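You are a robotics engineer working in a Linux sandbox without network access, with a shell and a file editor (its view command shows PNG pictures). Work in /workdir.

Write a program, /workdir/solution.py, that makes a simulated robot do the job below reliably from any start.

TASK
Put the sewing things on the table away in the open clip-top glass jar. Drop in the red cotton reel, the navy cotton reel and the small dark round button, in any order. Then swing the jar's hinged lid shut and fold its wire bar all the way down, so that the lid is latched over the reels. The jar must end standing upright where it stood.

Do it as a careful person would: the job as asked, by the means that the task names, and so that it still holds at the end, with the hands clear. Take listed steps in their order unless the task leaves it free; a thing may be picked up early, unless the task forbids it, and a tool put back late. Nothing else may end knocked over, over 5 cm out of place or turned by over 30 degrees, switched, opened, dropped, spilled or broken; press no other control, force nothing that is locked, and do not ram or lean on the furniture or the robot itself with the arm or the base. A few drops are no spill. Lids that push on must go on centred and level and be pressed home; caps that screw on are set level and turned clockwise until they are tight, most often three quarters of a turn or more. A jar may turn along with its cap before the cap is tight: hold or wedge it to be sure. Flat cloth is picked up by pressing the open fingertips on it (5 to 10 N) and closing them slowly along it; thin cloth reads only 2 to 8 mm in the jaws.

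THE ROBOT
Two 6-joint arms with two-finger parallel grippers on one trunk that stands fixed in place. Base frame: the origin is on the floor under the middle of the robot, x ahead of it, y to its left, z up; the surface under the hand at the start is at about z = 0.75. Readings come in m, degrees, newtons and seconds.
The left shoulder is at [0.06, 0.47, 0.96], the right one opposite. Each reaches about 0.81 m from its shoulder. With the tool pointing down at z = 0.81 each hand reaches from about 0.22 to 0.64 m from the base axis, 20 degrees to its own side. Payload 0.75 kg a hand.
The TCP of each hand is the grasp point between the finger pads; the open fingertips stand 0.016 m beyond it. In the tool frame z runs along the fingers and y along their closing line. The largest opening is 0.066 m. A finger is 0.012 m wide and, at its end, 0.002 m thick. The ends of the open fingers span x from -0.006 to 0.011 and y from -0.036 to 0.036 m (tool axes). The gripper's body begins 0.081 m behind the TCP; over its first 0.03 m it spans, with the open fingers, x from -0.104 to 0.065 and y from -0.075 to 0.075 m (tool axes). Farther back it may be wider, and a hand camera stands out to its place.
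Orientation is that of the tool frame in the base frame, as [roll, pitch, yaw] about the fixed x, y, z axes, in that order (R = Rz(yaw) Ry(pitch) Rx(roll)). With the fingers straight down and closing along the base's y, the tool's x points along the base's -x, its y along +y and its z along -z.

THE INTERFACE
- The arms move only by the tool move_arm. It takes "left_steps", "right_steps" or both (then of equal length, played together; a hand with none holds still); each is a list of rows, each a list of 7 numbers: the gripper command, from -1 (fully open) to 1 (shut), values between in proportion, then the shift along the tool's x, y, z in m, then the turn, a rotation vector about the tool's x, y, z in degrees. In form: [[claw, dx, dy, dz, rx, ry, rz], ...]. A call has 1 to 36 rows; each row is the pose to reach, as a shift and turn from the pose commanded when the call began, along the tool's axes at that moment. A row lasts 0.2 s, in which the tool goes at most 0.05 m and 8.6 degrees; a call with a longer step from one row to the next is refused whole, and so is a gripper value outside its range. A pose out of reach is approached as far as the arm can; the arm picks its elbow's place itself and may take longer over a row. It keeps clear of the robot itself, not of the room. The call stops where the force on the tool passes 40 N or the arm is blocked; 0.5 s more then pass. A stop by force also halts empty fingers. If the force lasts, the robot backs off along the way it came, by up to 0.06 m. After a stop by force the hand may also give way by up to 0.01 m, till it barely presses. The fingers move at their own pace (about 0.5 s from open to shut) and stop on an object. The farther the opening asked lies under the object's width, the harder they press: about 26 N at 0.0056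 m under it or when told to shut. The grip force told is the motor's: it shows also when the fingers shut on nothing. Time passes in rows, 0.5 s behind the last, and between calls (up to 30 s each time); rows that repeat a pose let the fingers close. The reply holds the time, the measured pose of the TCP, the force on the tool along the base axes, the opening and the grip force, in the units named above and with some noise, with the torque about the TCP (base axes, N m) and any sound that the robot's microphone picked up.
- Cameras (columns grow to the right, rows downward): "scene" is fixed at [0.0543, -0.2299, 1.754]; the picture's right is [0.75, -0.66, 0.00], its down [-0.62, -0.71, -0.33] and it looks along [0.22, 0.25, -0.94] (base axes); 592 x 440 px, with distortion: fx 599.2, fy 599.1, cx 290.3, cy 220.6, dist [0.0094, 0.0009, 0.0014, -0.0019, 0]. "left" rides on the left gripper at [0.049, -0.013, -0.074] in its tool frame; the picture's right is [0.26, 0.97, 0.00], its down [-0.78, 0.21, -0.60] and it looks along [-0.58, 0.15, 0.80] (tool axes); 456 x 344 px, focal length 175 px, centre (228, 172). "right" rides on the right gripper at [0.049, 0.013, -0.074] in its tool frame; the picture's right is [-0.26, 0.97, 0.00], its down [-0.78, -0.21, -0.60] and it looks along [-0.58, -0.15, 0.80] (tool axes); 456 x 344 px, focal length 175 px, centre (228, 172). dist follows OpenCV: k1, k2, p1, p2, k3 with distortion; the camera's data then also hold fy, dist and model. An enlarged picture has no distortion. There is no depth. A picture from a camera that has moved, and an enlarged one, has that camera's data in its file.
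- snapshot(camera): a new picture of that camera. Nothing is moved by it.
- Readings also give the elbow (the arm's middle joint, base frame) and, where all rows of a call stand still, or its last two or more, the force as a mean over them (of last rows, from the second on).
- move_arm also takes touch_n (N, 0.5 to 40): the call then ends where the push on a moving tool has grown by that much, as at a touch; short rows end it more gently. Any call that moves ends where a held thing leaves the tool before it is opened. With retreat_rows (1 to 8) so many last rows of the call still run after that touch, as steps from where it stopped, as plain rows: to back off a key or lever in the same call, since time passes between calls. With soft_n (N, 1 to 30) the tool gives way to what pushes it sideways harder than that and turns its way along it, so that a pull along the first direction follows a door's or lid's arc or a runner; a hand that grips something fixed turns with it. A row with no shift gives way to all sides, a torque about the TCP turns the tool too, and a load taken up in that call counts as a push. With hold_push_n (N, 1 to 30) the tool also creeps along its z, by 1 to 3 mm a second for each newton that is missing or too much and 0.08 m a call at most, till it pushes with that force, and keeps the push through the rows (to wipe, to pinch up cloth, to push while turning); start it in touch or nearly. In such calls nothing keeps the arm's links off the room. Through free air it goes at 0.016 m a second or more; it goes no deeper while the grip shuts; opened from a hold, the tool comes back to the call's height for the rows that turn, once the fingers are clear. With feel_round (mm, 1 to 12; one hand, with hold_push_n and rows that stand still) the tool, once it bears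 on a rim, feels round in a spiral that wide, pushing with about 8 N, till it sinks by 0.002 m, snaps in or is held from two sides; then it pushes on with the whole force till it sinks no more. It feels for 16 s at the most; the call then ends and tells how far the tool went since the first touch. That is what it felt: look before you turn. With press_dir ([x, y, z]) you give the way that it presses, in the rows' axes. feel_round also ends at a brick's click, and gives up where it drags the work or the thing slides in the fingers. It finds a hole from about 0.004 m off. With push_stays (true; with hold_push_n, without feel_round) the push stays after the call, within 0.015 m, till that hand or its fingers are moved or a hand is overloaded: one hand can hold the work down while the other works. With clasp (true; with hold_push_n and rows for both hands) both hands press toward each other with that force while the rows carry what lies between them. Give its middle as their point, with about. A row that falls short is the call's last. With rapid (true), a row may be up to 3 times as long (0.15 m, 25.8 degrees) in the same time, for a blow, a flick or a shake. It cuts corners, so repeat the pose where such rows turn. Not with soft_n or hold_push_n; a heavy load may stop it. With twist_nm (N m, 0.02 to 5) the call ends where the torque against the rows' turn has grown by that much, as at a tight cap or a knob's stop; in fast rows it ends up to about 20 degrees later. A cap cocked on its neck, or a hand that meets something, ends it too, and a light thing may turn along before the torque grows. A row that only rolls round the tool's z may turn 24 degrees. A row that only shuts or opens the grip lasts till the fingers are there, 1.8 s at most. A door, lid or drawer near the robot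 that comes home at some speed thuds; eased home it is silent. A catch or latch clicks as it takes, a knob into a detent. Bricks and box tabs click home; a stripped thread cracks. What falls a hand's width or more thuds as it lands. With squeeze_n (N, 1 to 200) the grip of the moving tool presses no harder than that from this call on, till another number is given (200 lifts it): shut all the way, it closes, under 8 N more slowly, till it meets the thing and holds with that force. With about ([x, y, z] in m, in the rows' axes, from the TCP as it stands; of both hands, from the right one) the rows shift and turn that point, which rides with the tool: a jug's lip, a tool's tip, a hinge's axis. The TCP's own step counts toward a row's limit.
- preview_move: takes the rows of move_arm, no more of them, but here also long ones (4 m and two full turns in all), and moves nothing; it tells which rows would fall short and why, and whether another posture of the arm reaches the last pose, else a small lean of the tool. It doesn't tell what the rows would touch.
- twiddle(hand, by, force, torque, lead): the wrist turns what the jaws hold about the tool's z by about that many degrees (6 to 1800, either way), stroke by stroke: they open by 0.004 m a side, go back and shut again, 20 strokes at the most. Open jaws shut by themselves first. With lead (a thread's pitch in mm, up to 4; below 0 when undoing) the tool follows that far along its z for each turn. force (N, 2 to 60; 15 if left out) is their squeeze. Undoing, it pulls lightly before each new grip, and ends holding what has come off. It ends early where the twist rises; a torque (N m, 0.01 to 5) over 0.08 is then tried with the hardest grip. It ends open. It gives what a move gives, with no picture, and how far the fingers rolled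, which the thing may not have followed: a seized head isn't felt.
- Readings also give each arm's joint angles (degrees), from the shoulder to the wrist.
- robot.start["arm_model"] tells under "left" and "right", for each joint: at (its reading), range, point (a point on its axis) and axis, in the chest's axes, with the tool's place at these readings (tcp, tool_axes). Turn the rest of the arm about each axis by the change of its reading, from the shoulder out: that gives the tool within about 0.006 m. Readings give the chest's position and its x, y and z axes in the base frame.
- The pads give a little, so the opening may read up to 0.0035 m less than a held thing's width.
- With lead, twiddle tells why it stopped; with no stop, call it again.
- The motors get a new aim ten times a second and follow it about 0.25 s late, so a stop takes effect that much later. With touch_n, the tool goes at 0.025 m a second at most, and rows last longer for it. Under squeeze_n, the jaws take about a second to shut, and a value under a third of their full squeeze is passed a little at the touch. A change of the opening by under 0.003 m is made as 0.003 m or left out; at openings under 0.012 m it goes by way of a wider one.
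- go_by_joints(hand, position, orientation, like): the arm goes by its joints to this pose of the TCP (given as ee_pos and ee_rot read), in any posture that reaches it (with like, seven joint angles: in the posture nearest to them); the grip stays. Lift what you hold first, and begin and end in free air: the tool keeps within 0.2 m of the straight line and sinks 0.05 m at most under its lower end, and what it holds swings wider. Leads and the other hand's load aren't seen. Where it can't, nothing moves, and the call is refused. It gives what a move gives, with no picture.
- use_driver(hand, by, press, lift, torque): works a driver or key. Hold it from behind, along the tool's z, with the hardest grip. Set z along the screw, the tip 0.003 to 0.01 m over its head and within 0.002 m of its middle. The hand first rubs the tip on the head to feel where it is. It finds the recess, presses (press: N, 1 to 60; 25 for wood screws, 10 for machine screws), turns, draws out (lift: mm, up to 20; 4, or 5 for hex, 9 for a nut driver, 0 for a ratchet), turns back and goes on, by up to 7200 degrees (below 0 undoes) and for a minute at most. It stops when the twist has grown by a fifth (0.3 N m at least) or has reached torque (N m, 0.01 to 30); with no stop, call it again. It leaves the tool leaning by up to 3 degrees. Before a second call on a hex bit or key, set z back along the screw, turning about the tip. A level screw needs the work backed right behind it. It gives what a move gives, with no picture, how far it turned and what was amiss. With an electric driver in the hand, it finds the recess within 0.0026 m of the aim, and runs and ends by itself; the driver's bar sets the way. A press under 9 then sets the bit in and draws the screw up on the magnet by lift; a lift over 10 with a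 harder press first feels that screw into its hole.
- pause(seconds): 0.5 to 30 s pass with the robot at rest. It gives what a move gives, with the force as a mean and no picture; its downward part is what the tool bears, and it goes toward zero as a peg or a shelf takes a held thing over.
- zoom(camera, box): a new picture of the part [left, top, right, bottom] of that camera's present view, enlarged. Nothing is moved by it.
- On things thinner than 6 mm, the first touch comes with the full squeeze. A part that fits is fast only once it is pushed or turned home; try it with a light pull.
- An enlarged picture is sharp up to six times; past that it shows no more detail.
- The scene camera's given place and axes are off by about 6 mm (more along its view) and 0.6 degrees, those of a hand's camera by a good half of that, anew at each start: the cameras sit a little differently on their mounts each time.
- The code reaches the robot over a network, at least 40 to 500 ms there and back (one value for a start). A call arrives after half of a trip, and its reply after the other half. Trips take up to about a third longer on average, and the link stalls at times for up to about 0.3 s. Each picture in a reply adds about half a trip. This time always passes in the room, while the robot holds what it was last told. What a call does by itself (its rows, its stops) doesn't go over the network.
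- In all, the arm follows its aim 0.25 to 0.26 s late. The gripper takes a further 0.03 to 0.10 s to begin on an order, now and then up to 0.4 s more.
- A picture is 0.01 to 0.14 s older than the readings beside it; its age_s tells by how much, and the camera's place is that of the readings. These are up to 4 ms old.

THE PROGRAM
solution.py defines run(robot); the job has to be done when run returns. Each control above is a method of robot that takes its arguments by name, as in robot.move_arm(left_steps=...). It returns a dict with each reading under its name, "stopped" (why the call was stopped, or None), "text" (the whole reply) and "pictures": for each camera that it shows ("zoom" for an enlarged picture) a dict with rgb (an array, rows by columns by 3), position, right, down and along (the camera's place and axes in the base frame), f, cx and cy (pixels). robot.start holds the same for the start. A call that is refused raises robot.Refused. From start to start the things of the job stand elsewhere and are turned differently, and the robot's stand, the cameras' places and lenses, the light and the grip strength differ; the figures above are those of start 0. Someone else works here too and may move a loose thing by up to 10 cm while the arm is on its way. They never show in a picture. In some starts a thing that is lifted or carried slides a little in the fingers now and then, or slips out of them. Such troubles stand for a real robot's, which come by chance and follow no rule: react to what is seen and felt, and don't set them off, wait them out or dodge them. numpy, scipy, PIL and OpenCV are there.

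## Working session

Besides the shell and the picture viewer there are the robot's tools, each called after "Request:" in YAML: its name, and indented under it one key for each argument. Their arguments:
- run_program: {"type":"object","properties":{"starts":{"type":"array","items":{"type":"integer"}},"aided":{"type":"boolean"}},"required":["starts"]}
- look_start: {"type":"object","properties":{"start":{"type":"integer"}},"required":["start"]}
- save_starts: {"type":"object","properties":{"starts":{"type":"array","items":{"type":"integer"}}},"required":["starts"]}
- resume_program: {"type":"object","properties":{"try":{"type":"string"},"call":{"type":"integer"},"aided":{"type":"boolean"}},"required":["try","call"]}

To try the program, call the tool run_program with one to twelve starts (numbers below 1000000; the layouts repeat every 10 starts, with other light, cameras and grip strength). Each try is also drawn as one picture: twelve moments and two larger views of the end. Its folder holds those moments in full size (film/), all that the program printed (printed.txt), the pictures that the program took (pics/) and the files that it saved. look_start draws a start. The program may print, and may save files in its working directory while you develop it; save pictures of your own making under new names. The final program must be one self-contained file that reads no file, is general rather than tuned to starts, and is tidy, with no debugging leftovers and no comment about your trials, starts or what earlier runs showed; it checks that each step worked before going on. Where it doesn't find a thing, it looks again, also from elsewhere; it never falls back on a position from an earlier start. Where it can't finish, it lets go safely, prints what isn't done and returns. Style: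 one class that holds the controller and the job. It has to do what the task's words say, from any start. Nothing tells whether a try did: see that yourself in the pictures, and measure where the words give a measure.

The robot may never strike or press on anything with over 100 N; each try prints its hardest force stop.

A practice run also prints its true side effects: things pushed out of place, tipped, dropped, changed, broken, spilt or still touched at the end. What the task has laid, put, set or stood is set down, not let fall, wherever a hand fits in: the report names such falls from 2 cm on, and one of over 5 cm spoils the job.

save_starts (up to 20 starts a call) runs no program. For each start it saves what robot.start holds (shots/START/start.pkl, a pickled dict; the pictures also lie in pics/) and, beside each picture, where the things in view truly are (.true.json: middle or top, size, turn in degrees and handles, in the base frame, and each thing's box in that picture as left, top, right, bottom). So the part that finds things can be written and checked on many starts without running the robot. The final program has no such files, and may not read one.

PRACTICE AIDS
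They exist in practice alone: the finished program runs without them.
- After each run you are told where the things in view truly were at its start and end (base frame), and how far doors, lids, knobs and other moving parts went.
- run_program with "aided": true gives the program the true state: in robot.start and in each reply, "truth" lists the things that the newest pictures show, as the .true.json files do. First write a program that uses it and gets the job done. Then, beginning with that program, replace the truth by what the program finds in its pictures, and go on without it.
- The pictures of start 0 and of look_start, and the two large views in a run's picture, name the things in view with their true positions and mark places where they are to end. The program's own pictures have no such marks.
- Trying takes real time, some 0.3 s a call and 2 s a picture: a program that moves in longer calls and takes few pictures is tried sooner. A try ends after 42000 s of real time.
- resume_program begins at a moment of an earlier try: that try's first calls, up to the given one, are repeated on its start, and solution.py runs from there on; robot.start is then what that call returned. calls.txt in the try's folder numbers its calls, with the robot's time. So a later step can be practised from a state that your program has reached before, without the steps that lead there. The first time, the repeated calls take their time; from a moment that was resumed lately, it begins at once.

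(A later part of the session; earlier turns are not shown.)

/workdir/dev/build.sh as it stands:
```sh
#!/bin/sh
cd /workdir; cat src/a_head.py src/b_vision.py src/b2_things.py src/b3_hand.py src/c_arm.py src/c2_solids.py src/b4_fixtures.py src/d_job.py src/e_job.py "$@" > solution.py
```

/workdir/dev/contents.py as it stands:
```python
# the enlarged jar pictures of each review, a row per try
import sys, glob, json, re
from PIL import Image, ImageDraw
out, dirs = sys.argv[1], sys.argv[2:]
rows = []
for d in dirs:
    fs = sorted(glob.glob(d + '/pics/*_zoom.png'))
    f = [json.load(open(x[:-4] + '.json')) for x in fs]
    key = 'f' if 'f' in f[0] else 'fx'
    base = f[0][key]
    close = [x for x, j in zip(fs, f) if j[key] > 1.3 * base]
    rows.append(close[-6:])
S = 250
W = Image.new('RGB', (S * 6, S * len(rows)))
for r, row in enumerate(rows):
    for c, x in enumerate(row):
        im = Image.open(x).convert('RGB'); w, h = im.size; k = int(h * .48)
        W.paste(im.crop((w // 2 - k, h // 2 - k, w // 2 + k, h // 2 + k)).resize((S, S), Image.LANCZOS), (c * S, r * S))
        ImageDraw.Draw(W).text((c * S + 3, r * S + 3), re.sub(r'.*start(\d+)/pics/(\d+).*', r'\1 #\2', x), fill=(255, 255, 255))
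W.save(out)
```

```bash
cd /workdir && dev/build.sh && python dev/lint.py | head -3; python -c "import solution" && cp solution.py tmp/solution_v5.py; grep -c "Traced\|Experiment\|truth\|pickle" solution.py
```

```text
unused ['__init__']
undefined {'setback'}
unknown attrs set()
0
```

Request:
run_program:
  starts: [410020,521131,632242,743353,854464,965575,176686,287797,398808,409919]

```text
start 410020: the program ran to its end; ended at 385 s after 234 calls; force stops 0; side effects: none; picture: runs/042_start410020/film.png
truly, at the start (base frame, m): red cotton reel middle [0.404, 0.036, 0.767], turned 158.0 degrees; empty preserving jar middle [0.277, -0.022, 0.82], turned -139.0 degrees; navy cotton reel middle [0.412, -0.271, 0.767], turned -37.0 degrees; coat button middle [0.356, -0.221, 0.752], turned -113.0 degrees; empty preserving jar lid middle [0.328, -0.082, 0.932], turned to 115.0 degrees (shut 0.0, open 115.0); empty preserving jar clip middle [0.231, 0.032, 0.888], turned to 110.0 degrees (shut 0.0, open 110.0); coffee mill crank middle [0.6, 0.107, 0.944], turned to -0.0 degrees (shut 0.0, open 360.0); sponge middle [0.43, 0.25, 0.766]; hand coffee mill middle [0.6, 0.05, 0.833], turned 0.0 degrees; coffee mill drawer middle [0.6, 0.025, 0.792], turned 0.0 degrees
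truly, at the end (base frame, m): red cotton reel middle [0.261, -0.039, 0.769], turned 162.0 degrees; empty preserving jar middle [0.277, -0.022, 0.82], turned -139.0 degrees; navy cotton reel middle [0.299, -0.026, 0.769], turned -128.0 degrees; coat button middle [0.273, -0.01, 0.757], turned -164.0 degrees; empty preserving jar lid middle [0.277, -0.022, 0.899], turned to -0.0 degrees (shut 0.0, open 115.0); empty preserving jar clip middle [0.242, 0.019, 0.858], turned to 0.0 degrees (shut 0.0, open 110.0); sponge middle [0.43, 0.25, 0.766]
truly, parts that move: empty preserving jar lid turns from 0 (shut) to 115 (open) degrees: 115 at the start, -0 to 115 on the way, -0 at the end; empty preserving jar clip turns from 0 (shut) to 110 (open) degrees: 110 at the start, 0 to 110 on the way, 0 at the end; coffee mill crank turns from 0 (shut) to 360 (open) degrees: -0 at the start, -0 to -0 on the way, -0 at the end; nutcracker lever turns from 0 (shut) to 85 (open) degrees: 85 at the start, 85 to 85 on the way, 85 at the end

start 521131: the program ran to its end; ended at 336 s after 221 calls; force stops 0; side effects: none; picture: runs/042_start521131/film.png
truly, at the start (base frame, m): red cotton reel middle [0.451, 0.134, 0.767], turned 7.0 degrees; empty preserving jar middle [0.362, 0.001, 0.82], turned 36.0 degrees; navy cotton reel middle [0.441, -0.121, 0.767], turned -107.0 degrees; coat button middle [0.256, -0.166, 0.752], turned -126.0 degrees; empty preserving jar lid middle [0.316, 0.065, 0.932], turned to 115.0 degrees (shut 0.0, open 115.0); empty preserving jar clip middle [0.404, -0.056, 0.888], turned to 110.0 degrees (shut 0.0, open 110.0); coffee mill crank middle [0.65, 0.157, 0.944], turned to -0.0 degrees (shut 0.0, open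 360.0); sponge middle [0.48, 0.3, 0.766]
truly, at the end (base frame, m): red cotton reel middle [0.357, -0.021, 0.769], turned -21.0 degrees; empty preserving jar middle [0.362, 0.001, 0.82], turned 36.0 degrees; empty preserving jar lid middle [0.362, 0.001, 0.899], turned to -0.0 degrees (shut 0.0, open 115.0); empty preserving jar clip middle [0.394, -0.042, 0.858], turned to -0.0 degrees (shut 0.0, open 110.0); sponge middle [0.48, 0.3, 0.766]
truly, parts that move: empty preserving jar lid turns from 0 (shut) to 115 (open) degrees: 115 at the start, -0 to 115 on the way, -0 at the end; empty preserving jar clip turns from 0 (shut) to 110 (open) degrees: 110 at the start, -0 to 110 on the way, -0 at the end; coffee mill crank turns from 0 (shut) to 360 (open) degrees: -0 at the start, -0 to -0 on the way, -0 at the end; nutcracker lever turns from 0 (shut) to 85 (open) degrees: 85 at the start, 85 to 85 on the way, 85 at the end

start 632242: the program ran to its end; ended at 392 s after 270 calls; force stops 0; side effects: none; picture: runs/042_start632242/film.png
truly, at the start (base frame, m): red cotton reel middle [0.375, 0.072, 0.767], turned 37.0 degrees; empty preserving jar middle [0.41, -0.04, 0.82], turned 126.0 degrees; navy cotton reel middle [0.233, -0.171, 0.767], turned 139.0 degrees; coat button middle [0.41, -0.166, 0.752], turned 159.0 degrees; empty preserving jar lid middle [0.346, -0.087, 0.932], turned to 115.0 degrees (shut 0.0, open 115.0); empty preserving jar clip middle [0.467, 0.002, 0.888], turned to 110.0 degrees (shut 0.0, open 110.0); coffee mill crank middle [0.6, 0.107, 0.944], turned to -0.0 degrees (shut 0.0, open 360.0); sponge middle [0.43, 0.25, 0.766]; hand coffee mill middle [0.6, 0.05, 0.833], turned 0.0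 degrees; coffee mill drawer middle [0.6, 0.025, 0.792], turned 0.0 degrees
truly, at the end (base frame, m): red cotton reel middle [0.437, -0.035, 0.769], turned -162.0 degrees; empty preserving jar middle [0.41, -0.04, 0.82], turned 126.0 degrees; navy cotton reel middle [0.394, -0.056, 0.769], turned -105.0 degrees; coat button middle [0.416, -0.039, 0.757], turned 39.0 degrees; empty preserving jar lid middle [0.41, -0.04, 0.899], turned to -0.0 degrees (shut 0.0, open 115.0); empty preserving jar clip middle [0.453, -0.008, 0.858], turned to -0.0 degrees (shut 0.0, open 110.0); sponge middle [0.43, 0.25, 0.766]
truly, parts that move: empty preserving jar lid turns from 0 (shut) to 115 (open) degrees: 115 at the start, -0 to 115 on the way, -0 at the end; empty preserving jar clip turns from 0 (shut) to 110 (open) degrees: 110 at the start, -0 to 110 on the way, -0 at the end; coffee mill crank turns from 0 (shut) to 360 (open) degrees: -0 at the start, -0 to -0 on the way, -0 at the end; nutcracker lever turns from 0 (shut) to 85 (open) degrees: 85 at the start, 85 to 85 on the way, 85 at the end
Setback: the reel isn't where it was seen.
Setback: the reel isn't where it was seen.

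start 743353: the program ran to its end; ended at 387 s after 239 calls; force stops 0; side effects: none; picture: runs/042_start743353/film.png
truly, at the start (base frame, m): red cotton reel middle [0.488, 0.147, 0.767], turned -35.0 degrees; empty preserving jar middle [0.41, -0.008, 0.82], turned 76.0 degrees; navy cotton reel middle [0.586, -0.204, 0.767], turned -148.0 degrees; coat button middle [0.272, -0.028, 0.752], turned 87.0 degrees; empty preserving jar lid middle [0.334, 0.011, 0.932], turned to 115.0 degrees (shut 0.0, open 115.0); empty preserving jar clip middle [0.479, -0.025, 0.888], turned to 110.0 degrees (shut 0.0, open 110.0); sponge middle [0.53, 0.3, 0.766]
truly, at the end (base frame, m): red cotton reel middle [0.412, -0.037, 0.772], turned -103.0 degrees; empty preserving jar middle [0.411, -0.01, 0.82], turned 76.0 degrees; navy cotton reel middle [0.415, 0.013, 0.772], turned -62.0 degrees; coat button middle [0.394, -0.007, 0.757], turned 174.0 degrees; empty preserving jar lid middle [0.411, -0.01, 0.899], turned to -0.0 degrees (shut 0.0, open 115.0); empty preserving jar clip middle [0.463, -0.022, 0.858], turned to 0.1 degrees (shut 0.0, open 110.0); sponge middle [0.53, 0.3, 0.766]
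truly, parts that move: empty preserving jar lid turns from 0 (shut) to 115 (open) degrees: 115 at the start, -0 to 115 on the way, -0 at the end; empty preserving jar clip turns from 0 (shut) to 110 (open) degrees: 110 at the start, 0.1 to 110 on the way, 0.1 at the end; coffee mill crank turns from 0 (shut) to 360 (open) degrees: -0 at the start, -0 to -0 on the way, -0 at the end

start 854464: the program ran to its end; ended at 397 s after 237 calls; force stops 0; side effects: none; picture: runs/042_start854464/film.png
truly, at the start (base frame, m): red cotton reel middle [0.213, 0.151, 0.767], turned 43.0 degrees; empty preserving jar middle [0.374, -0.011, 0.82], turned 54.0 degrees; navy cotton reel middle [0.409, -0.224, 0.767], turned 48.0 degrees; coat button middle [0.242, 0.067, 0.752], turned 150.0 degrees; empty preserving jar lid middle [0.31, 0.035, 0.932], turned to 115.0 degrees (shut 0.0, open 115.0); empty preserving jar clip middle [0.431, -0.052, 0.888], turned to 110.0 degrees (shut 0.0, open 110.0); coffee mill crank middle [0.6, 0.157, 0.944], turned to -0.0 degrees (shut 0.0, open 360.0); sponge middle [0.43, 0.3, 0.766]; hand coffee mill middle [0.6, 0.1, 0.833], turned 0.0 degrees; coffee mill drawer middle [0.6, 0.075, 0.792], turned 0.0 degrees
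truly, at the end (base frame, m): red cotton reel middle [0.364, -0.028, 0.769], turned 164.0 degrees; empty preserving jar middle [0.374, -0.011, 0.82], turned 54.0 degrees; navy cotton reel middle [0.372, 0.002, 0.772], turned -84.0 degrees; empty preserving jar lid middle [0.374, -0.011, 0.899], turned to -0.0 degrees (shut 0.0, open 115.0); empty preserving jar clip middle [0.418, -0.042, 0.858], turned to 0.2 degrees (shut 0.0, open 110.0); sponge middle [0.43, 0.3, 0.766]
truly, parts that move: empty preserving jar lid turns from 0 (shut) to 115 (open) degrees: 115 at the start, -0 to 115 on the way, -0 at the end; empty preserving jar clip turns from 0 (shut) to 110 (open) degrees: 110 at the start, 0.2 to 110 on the way, 0.2 at the end; coffee mill crank turns from 0 (shut) to 360 (open) degrees: -0 at the start, -0 to -0 on the way, -0 at the end; nutcracker lever turns from 0 (shut) to 85 (open) degrees: 85 at the start, 85 to 85 on the way, 85 at the end

start 965575: the program ran to its end; ended at 323 s after 228 calls; force stops 0; side effects: none; picture: runs/042_start965575/film.png
truly, at the start (base frame, m): red cotton reel middle [0.295, 0.155, 0.767], turned -57.0 degrees; empty preserving jar middle [0.416, 0.146, 0.82], turned 7.0 degrees; navy cotton reel middle [0.295, -0.146, 0.767], turned -115.0 degrees; coat button middle [0.279, 0.046, 0.752], turned -102.0 degrees; empty preserving jar lid middle [0.406, 0.224, 0.932], turned to 115.0 degrees (shut 0.0, open 115.0); empty preserving jar clip middle [0.425, 0.076, 0.888], turned to 110.0 degrees (shut 0.0, open 110.0); coffee mill crank middle [0.6, 0.157, 0.944], turned to -0.0 degrees (shut 0.0, open 360.0); sponge middle [0.43, 0.3, 0.766]; coffee mill drawer middle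 [0.6, 0.075, 0.792], turned 0.0 degrees; hand coffee mill middle [0.6, 0.1, 0.833], turned 0.0 degrees
truly, at the end (base frame, m): red cotton reel middle [0.412, 0.171, 0.769], turned -79.0 degrees; empty preserving jar middle [0.417, 0.147, 0.82], turned 6.0 degrees; navy cotton reel middle [0.417, 0.125, 0.769], turned -170.0 degrees; coat button middle [0.386, 0.145, 0.757], turned 165.0 degrees; empty preserving jar lid middle [0.417, 0.147, 0.899], turned to -0.0 degrees (shut 0.0, open 115.0); empty preserving jar clip middle [0.423, 0.093, 0.858], turned to 0.2 degrees (shut 0.0, open 110.0); sponge middle [0.43, 0.3, 0.766]
truly, parts that move: empty preserving jar lid turns from 0 (shut) to 115 (open) degrees: 115 at the start, -0 to 115 on the way, -0 at the end; empty preserving jar clip turns from 0 (shut) to 110 (open) degrees: 110 at the start, 0.2 to 110 on the way, 0.2 at the end; coffee mill crank turns from 0 (shut) to 360 (open) degrees: -0 at the start, -0 to -0 on the way, -0 at the end; nutcracker lever turns from 0 (shut) to 85 (open) degrees: 85 at the start, 85 to 85 on the way, 85 at the end

start 176686: the program ran to its end; ended at 358 s after 225 calls; force stops 0; side effects: none; picture: runs/042_start176686/film.png
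truly, at the start (base frame, m): red cotton reel middle [0.308, 0.298, 0.767], turned 30.0 degrees; empty preserving jar middle [0.315, 0.174, 0.82], turned 144.0 degrees; navy cotton reel middle [0.314, -0.084, 0.767], turned -171.0 degrees; coat button middle [0.308, 0.051, 0.752], turned 39.0 degrees; empty preserving jar lid middle [0.269, 0.11, 0.932], turned to 115.0 degrees (shut 0.0, open 115.0); empty preserving jar clip middle [0.356, 0.232, 0.888], turned to 110.0 degrees (shut 0.0, open 110.0); coffee mill crank middle [0.6, 0.207, 0.944], turned to -0.0 degrees (shut 0.0, open 360.0); sponge middle [0.43, 0.35, 0.766]
truly, at the end (base frame, m): red cotton reel middle [0.326, 0.179, 0.772], turned -23.0 degrees; empty preserving jar middle [0.315, 0.174, 0.82], turned 144.0 degrees; navy cotton reel middle [0.304, 0.157, 0.769], turned -52.0 degrees; empty preserving jar lid middle [0.315, 0.174, 0.899], turned to -0.0 degrees (shut 0.0, open 115.0); empty preserving jar clip middle [0.346, 0.218, 0.858], turned to 0.2 degrees (shut 0.0, open 110.0); sponge middle [0.43, 0.35, 0.766]; coffee mill crank middle [0.6, 0.207, 0.944], turned to -0.0 degrees (shut 0.0, open 360.0); walnut middle [0.578, 0.362, 0.769], turned -120.0 degrees
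truly, parts that move: empty preserving jar lid turns from 0 (shut) to 115 (open) degrees: 115 at the start, -0 to 115 on the way, -0 at the end; empty preserving jar clip turns from 0 (shut) to 110 (open) degrees: 110 at the start, 0.2 to 110 on the way, 0.2 at the end; coffee mill crank turns from 0 (shut) to 360 (open) degrees: -0 at the start, -0 to -0 on the way, -0 at the end; nutcracker lever turns from 0 (shut) to 85 (open) degrees: 85 at the start, 85 to 85 on the way, 85 at the end

start 287797: the program ran to its end; ended at 388 s after 278 calls; force stops 0; side effects: none; picture: runs/042_start287797/film.png
truly, at the start (base frame, m): red cotton reel middle [0.31, 0.339, 0.767], turned 39.0 degrees; empty preserving jar middle [0.415, 0.153, 0.82], turned -154.0 degrees; navy cotton reel middle [0.355, -0.216, 0.767], turned 8.0 degrees; coat button middle [0.275, 0.137, 0.752], turned 100.0 degrees; empty preserving jar lid middle [0.449, 0.082, 0.932], turned to 115.0 degrees (shut 0.0, open 115.0); empty preserving jar clip middle [0.384, 0.217, 0.888], turned to 110.0 degrees (shut 0.0, open 110.0); coffee mill crank middle [0.6, 0.207, 0.944], turned to -0.0 degrees (shut 0.0, open 360.0)
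truly, at the end (base frame, m): red cotton reel middle [0.429, 0.136, 0.769], turned 9.0 degrees; empty preserving jar middle [0.416, 0.152, 0.82], turned -155.0 degrees; navy cotton reel middle [0.394, 0.143, 0.769], turned 83.0 degrees; coat button middle [0.412, 0.163, 0.757], turned 54.0 degrees; empty preserving jar lid middle [0.416, 0.152, 0.899], turned to -0.0 degrees (shut 0.0, open 115.0); empty preserving jar clip middle [0.393, 0.2, 0.858], turned to -0.0 degrees (shut 0.0, open 110.0); sponge middle [0.43, 0.35, 0.766]; coffee mill crank middle [0.6, 0.207, 0.944], turned to -0.0 degrees (shut 0.0, open 360.0); walnut middle [0.578, 0.362, 0.769], turned -120.0 degrees
truly, parts that move: empty preserving jar lid turns from 0 (shut) to 115 (open) degrees: 115 at the start, -0 to 115 on the way, -0 at the end; empty preserving jar clip turns from 0 (shut) to 110 (open) degrees: 110 at the start, -0 to 110 on the way, -0 at the end; coffee mill crank turns from 0 (shut) to 360 (open) degrees: -0 at the start, -0 to -0 on the way, -0 at the end; nutcracker lever turns from 0 (shut) to 85 (open) degrees: 85 at the start, 85 to 85 on the way, 85 at the end

start 398808: the program ran to its end; ended at 308 s after 227 calls; force stops 0; side effects: none; picture: runs/042_start398808/film.png
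truly, at the start (base frame, m): red cotton reel middle [0.351, 0.202, 0.767], turned 69.0 degrees; empty preserving jar middle [0.322, 0.044, 0.82], turned -30.0 degrees; navy cotton reel middle [0.379, -0.145, 0.767], turned -4.0 degrees; coat button middle [0.443, -0.07, 0.752], turned 55.0 degrees; empty preserving jar lid middle [0.361, 0.113, 0.932], turned to 115.0 degrees (shut 0.0, open 115.0); empty preserving jar clip middle [0.287, -0.018, 0.888], turned to 110.0 degrees (shut 0.0, open 110.0); coffee mill crank middle [0.6, 0.157, 0.944], turned to -0.0 degrees (shut 0.0, open 360.0); sponge middle [0.43, 0.3, 0.766]; hand coffee mill middle [0.6, 0.1, 0.833], turned 0.0 degrees; coffee mill drawer middle [0.6, 0.075, 0.792], turned 0.0 degrees; walnut middle [0.578, 0.312, 0.769], turned -120.0 degrees; walnut middle [0.6, 0.275, 0.769], turned 0.0 degrees; walnut dish middle [0.6, 0.3, 0.768], turned -90.0 degrees
truly, at the end (base frame, m): red cotton reel middle [0.326, 0.025, 0.769], turned 19.0 degrees; empty preserving jar middle [0.323, 0.045, 0.82], turned -30.0 degrees; navy cotton reel middle [0.336, 0.064, 0.769], turned 14.0 degrees; coat button middle [0.298, 0.062, 0.757], turned -171.0 degrees; empty preserving jar lid middle [0.323, 0.045, 0.899], turned to -0.0 degrees (shut 0.0, open 115.0); empty preserving jar clip middle [0.296, -0.002, 0.858], turned to -0.0 degrees (shut 0.0, open 110.0); sponge middle [0.43, 0.3, 0.766]; coffee mill crank middle [0.6, 0.157, 0.944], turned to -0.0 degrees (shut 0.0, open 360.0); walnut middle [0.578, 0.312, 0.769], turned -120.0 degrees
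truly, parts that move: empty preserving jar lid turns from 0 (shut) to 115 (open) degrees: 115 at the start, -0 to 115 on the way, -0 at the end; empty preserving jar clip turns from 0 (shut) to 110 (open) degrees: 110 at the start, -0 to 110 on the way, -0 at the end; coffee mill crank turns from 0 (shut) to 360 (open) degrees: -0 at the start, -0 to -0 on the way, -0 at the end; nutcracker lever turns from 0 (shut) to 85 (open) degrees: 85 at the start, 85 to 85 on the way, 85 at the end

start 409919: the program ran to its end; ended at 382 s after 233 calls; force stops 0; side effects: none; picture: runs/042_start409919/film.png
truly, at the start (base frame, m): red cotton reel middle [0.328, 0.115, 0.767], turned -136.0 degrees; empty preserving jar middle [0.407, -0.004, 0.82], turned -81.0 degrees; navy cotton reel middle [0.503, -0.084, 0.767], turned -106.0 degrees; coat button middle [0.459, -0.153, 0.752], turned -11.0 degrees; empty preserving jar lid middle [0.485, 0.008, 0.932], turned to 115.0 degrees (shut 0.0, open 115.0); empty preserving jar clip middle [0.337, -0.015, 0.888], turned to 110.0 degrees (shut 0.0, open 110.0); coffee mill crank middle [0.65, 0.157, 0.944], turned to -0.0 degrees (shut 0.0, open 360.0); sponge middle [0.48, 0.3, 0.766]
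truly, at the end (base frame, m): red cotton reel middle [0.435, 0.0, 0.775], turned -88.0 degrees; empty preserving jar middle [0.413, -0.004, 0.82], turned -80.0 degrees; navy cotton reel middle [0.401, -0.016, 0.771], turned 88.0 degrees; coat button middle [0.416, -0.004, 0.757], turned 43.0 degrees; empty preserving jar lid middle [0.413, -0.004, 0.899], turned to -0.0 degrees (shut 0.0, open 115.0); empty preserving jar clip middle [0.36, -0.013, 0.858], turned to -0.0 degrees (shut 0.0, open 110.0); sponge middle [0.48, 0.3, 0.766]
truly, parts that move: empty preserving jar lid turns from 0 (shut) to 115 (open) degrees: 115 at the start, -0 to 115 on the way, -0 at the end; empty preserving jar clip turns from 0 (shut) to 110 (open) degrees: 110 at the start, 0 to 110 on the way, -0 at the end; coffee mill crank turns from 0 (shut) to 360 (open) degrees: -0 at the start, -0 to -0 on the way, -0 at the end; nutcracker lever turns from 0 (shut) to 85 (open) degrees: 85 at the start, 85 to 85 on the way, 85 at the end
```

```bash
cd /workdir; python dev/contents.py tmp/contents042.png runs/042_start521131 runs/042_start854464 runs/042_start176686 runs/042_start632242; cmp solution.py tmp/solution_v5.py && cmp solution.py runs/042_start409919/solution.py && echo "same as tried"
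```

```text
same as tried
```

View /workdir/tmp/contents042.png

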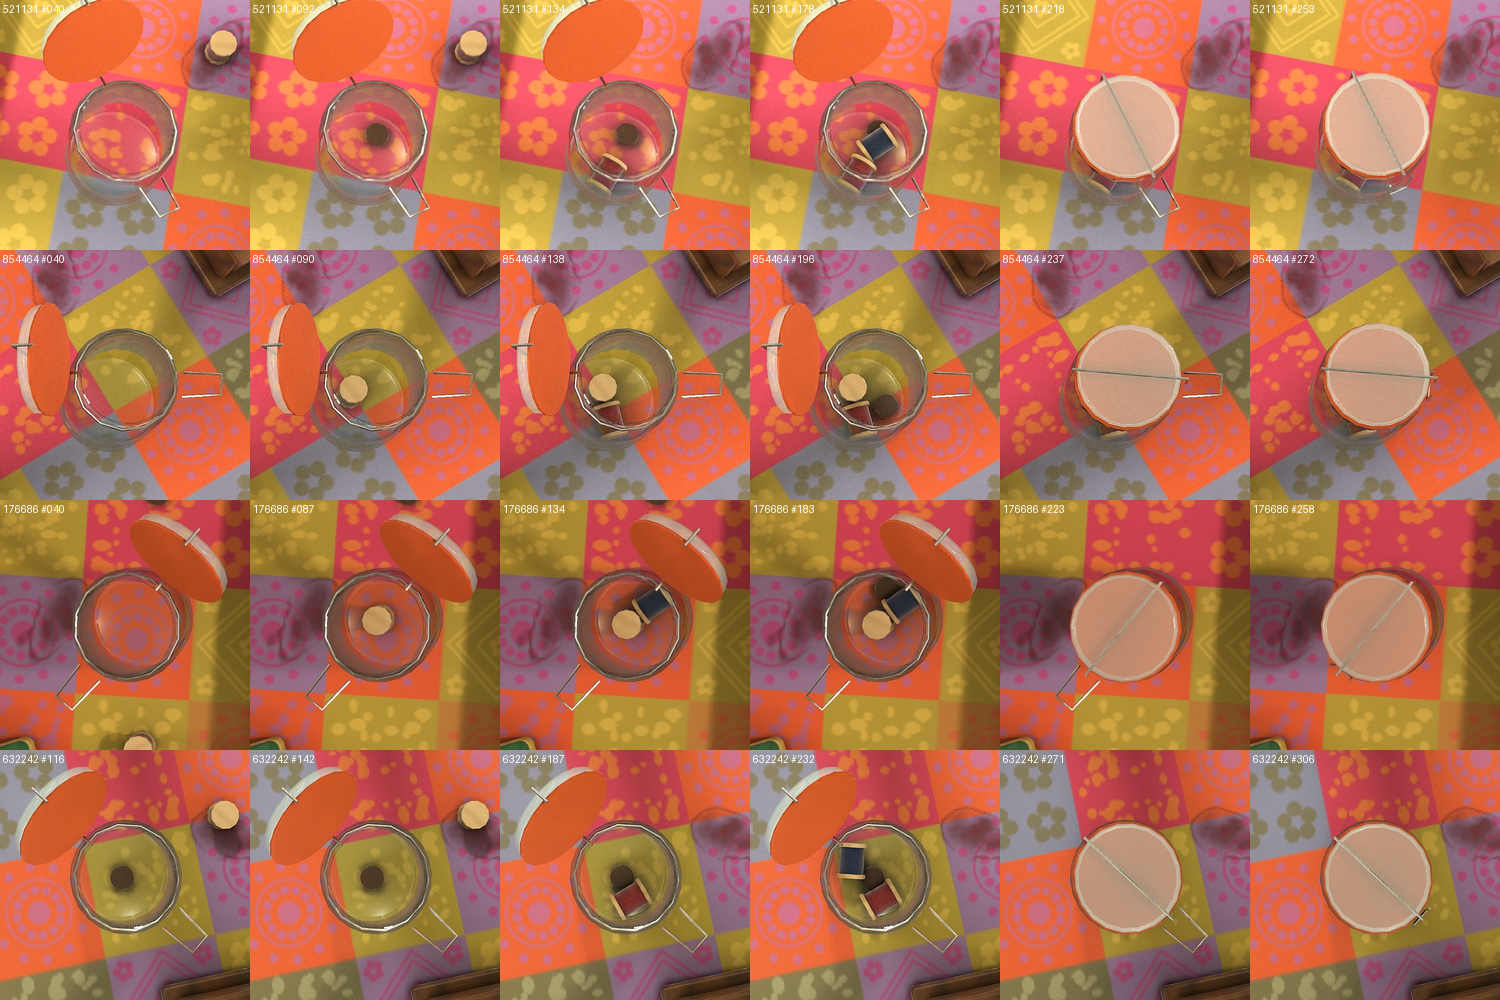

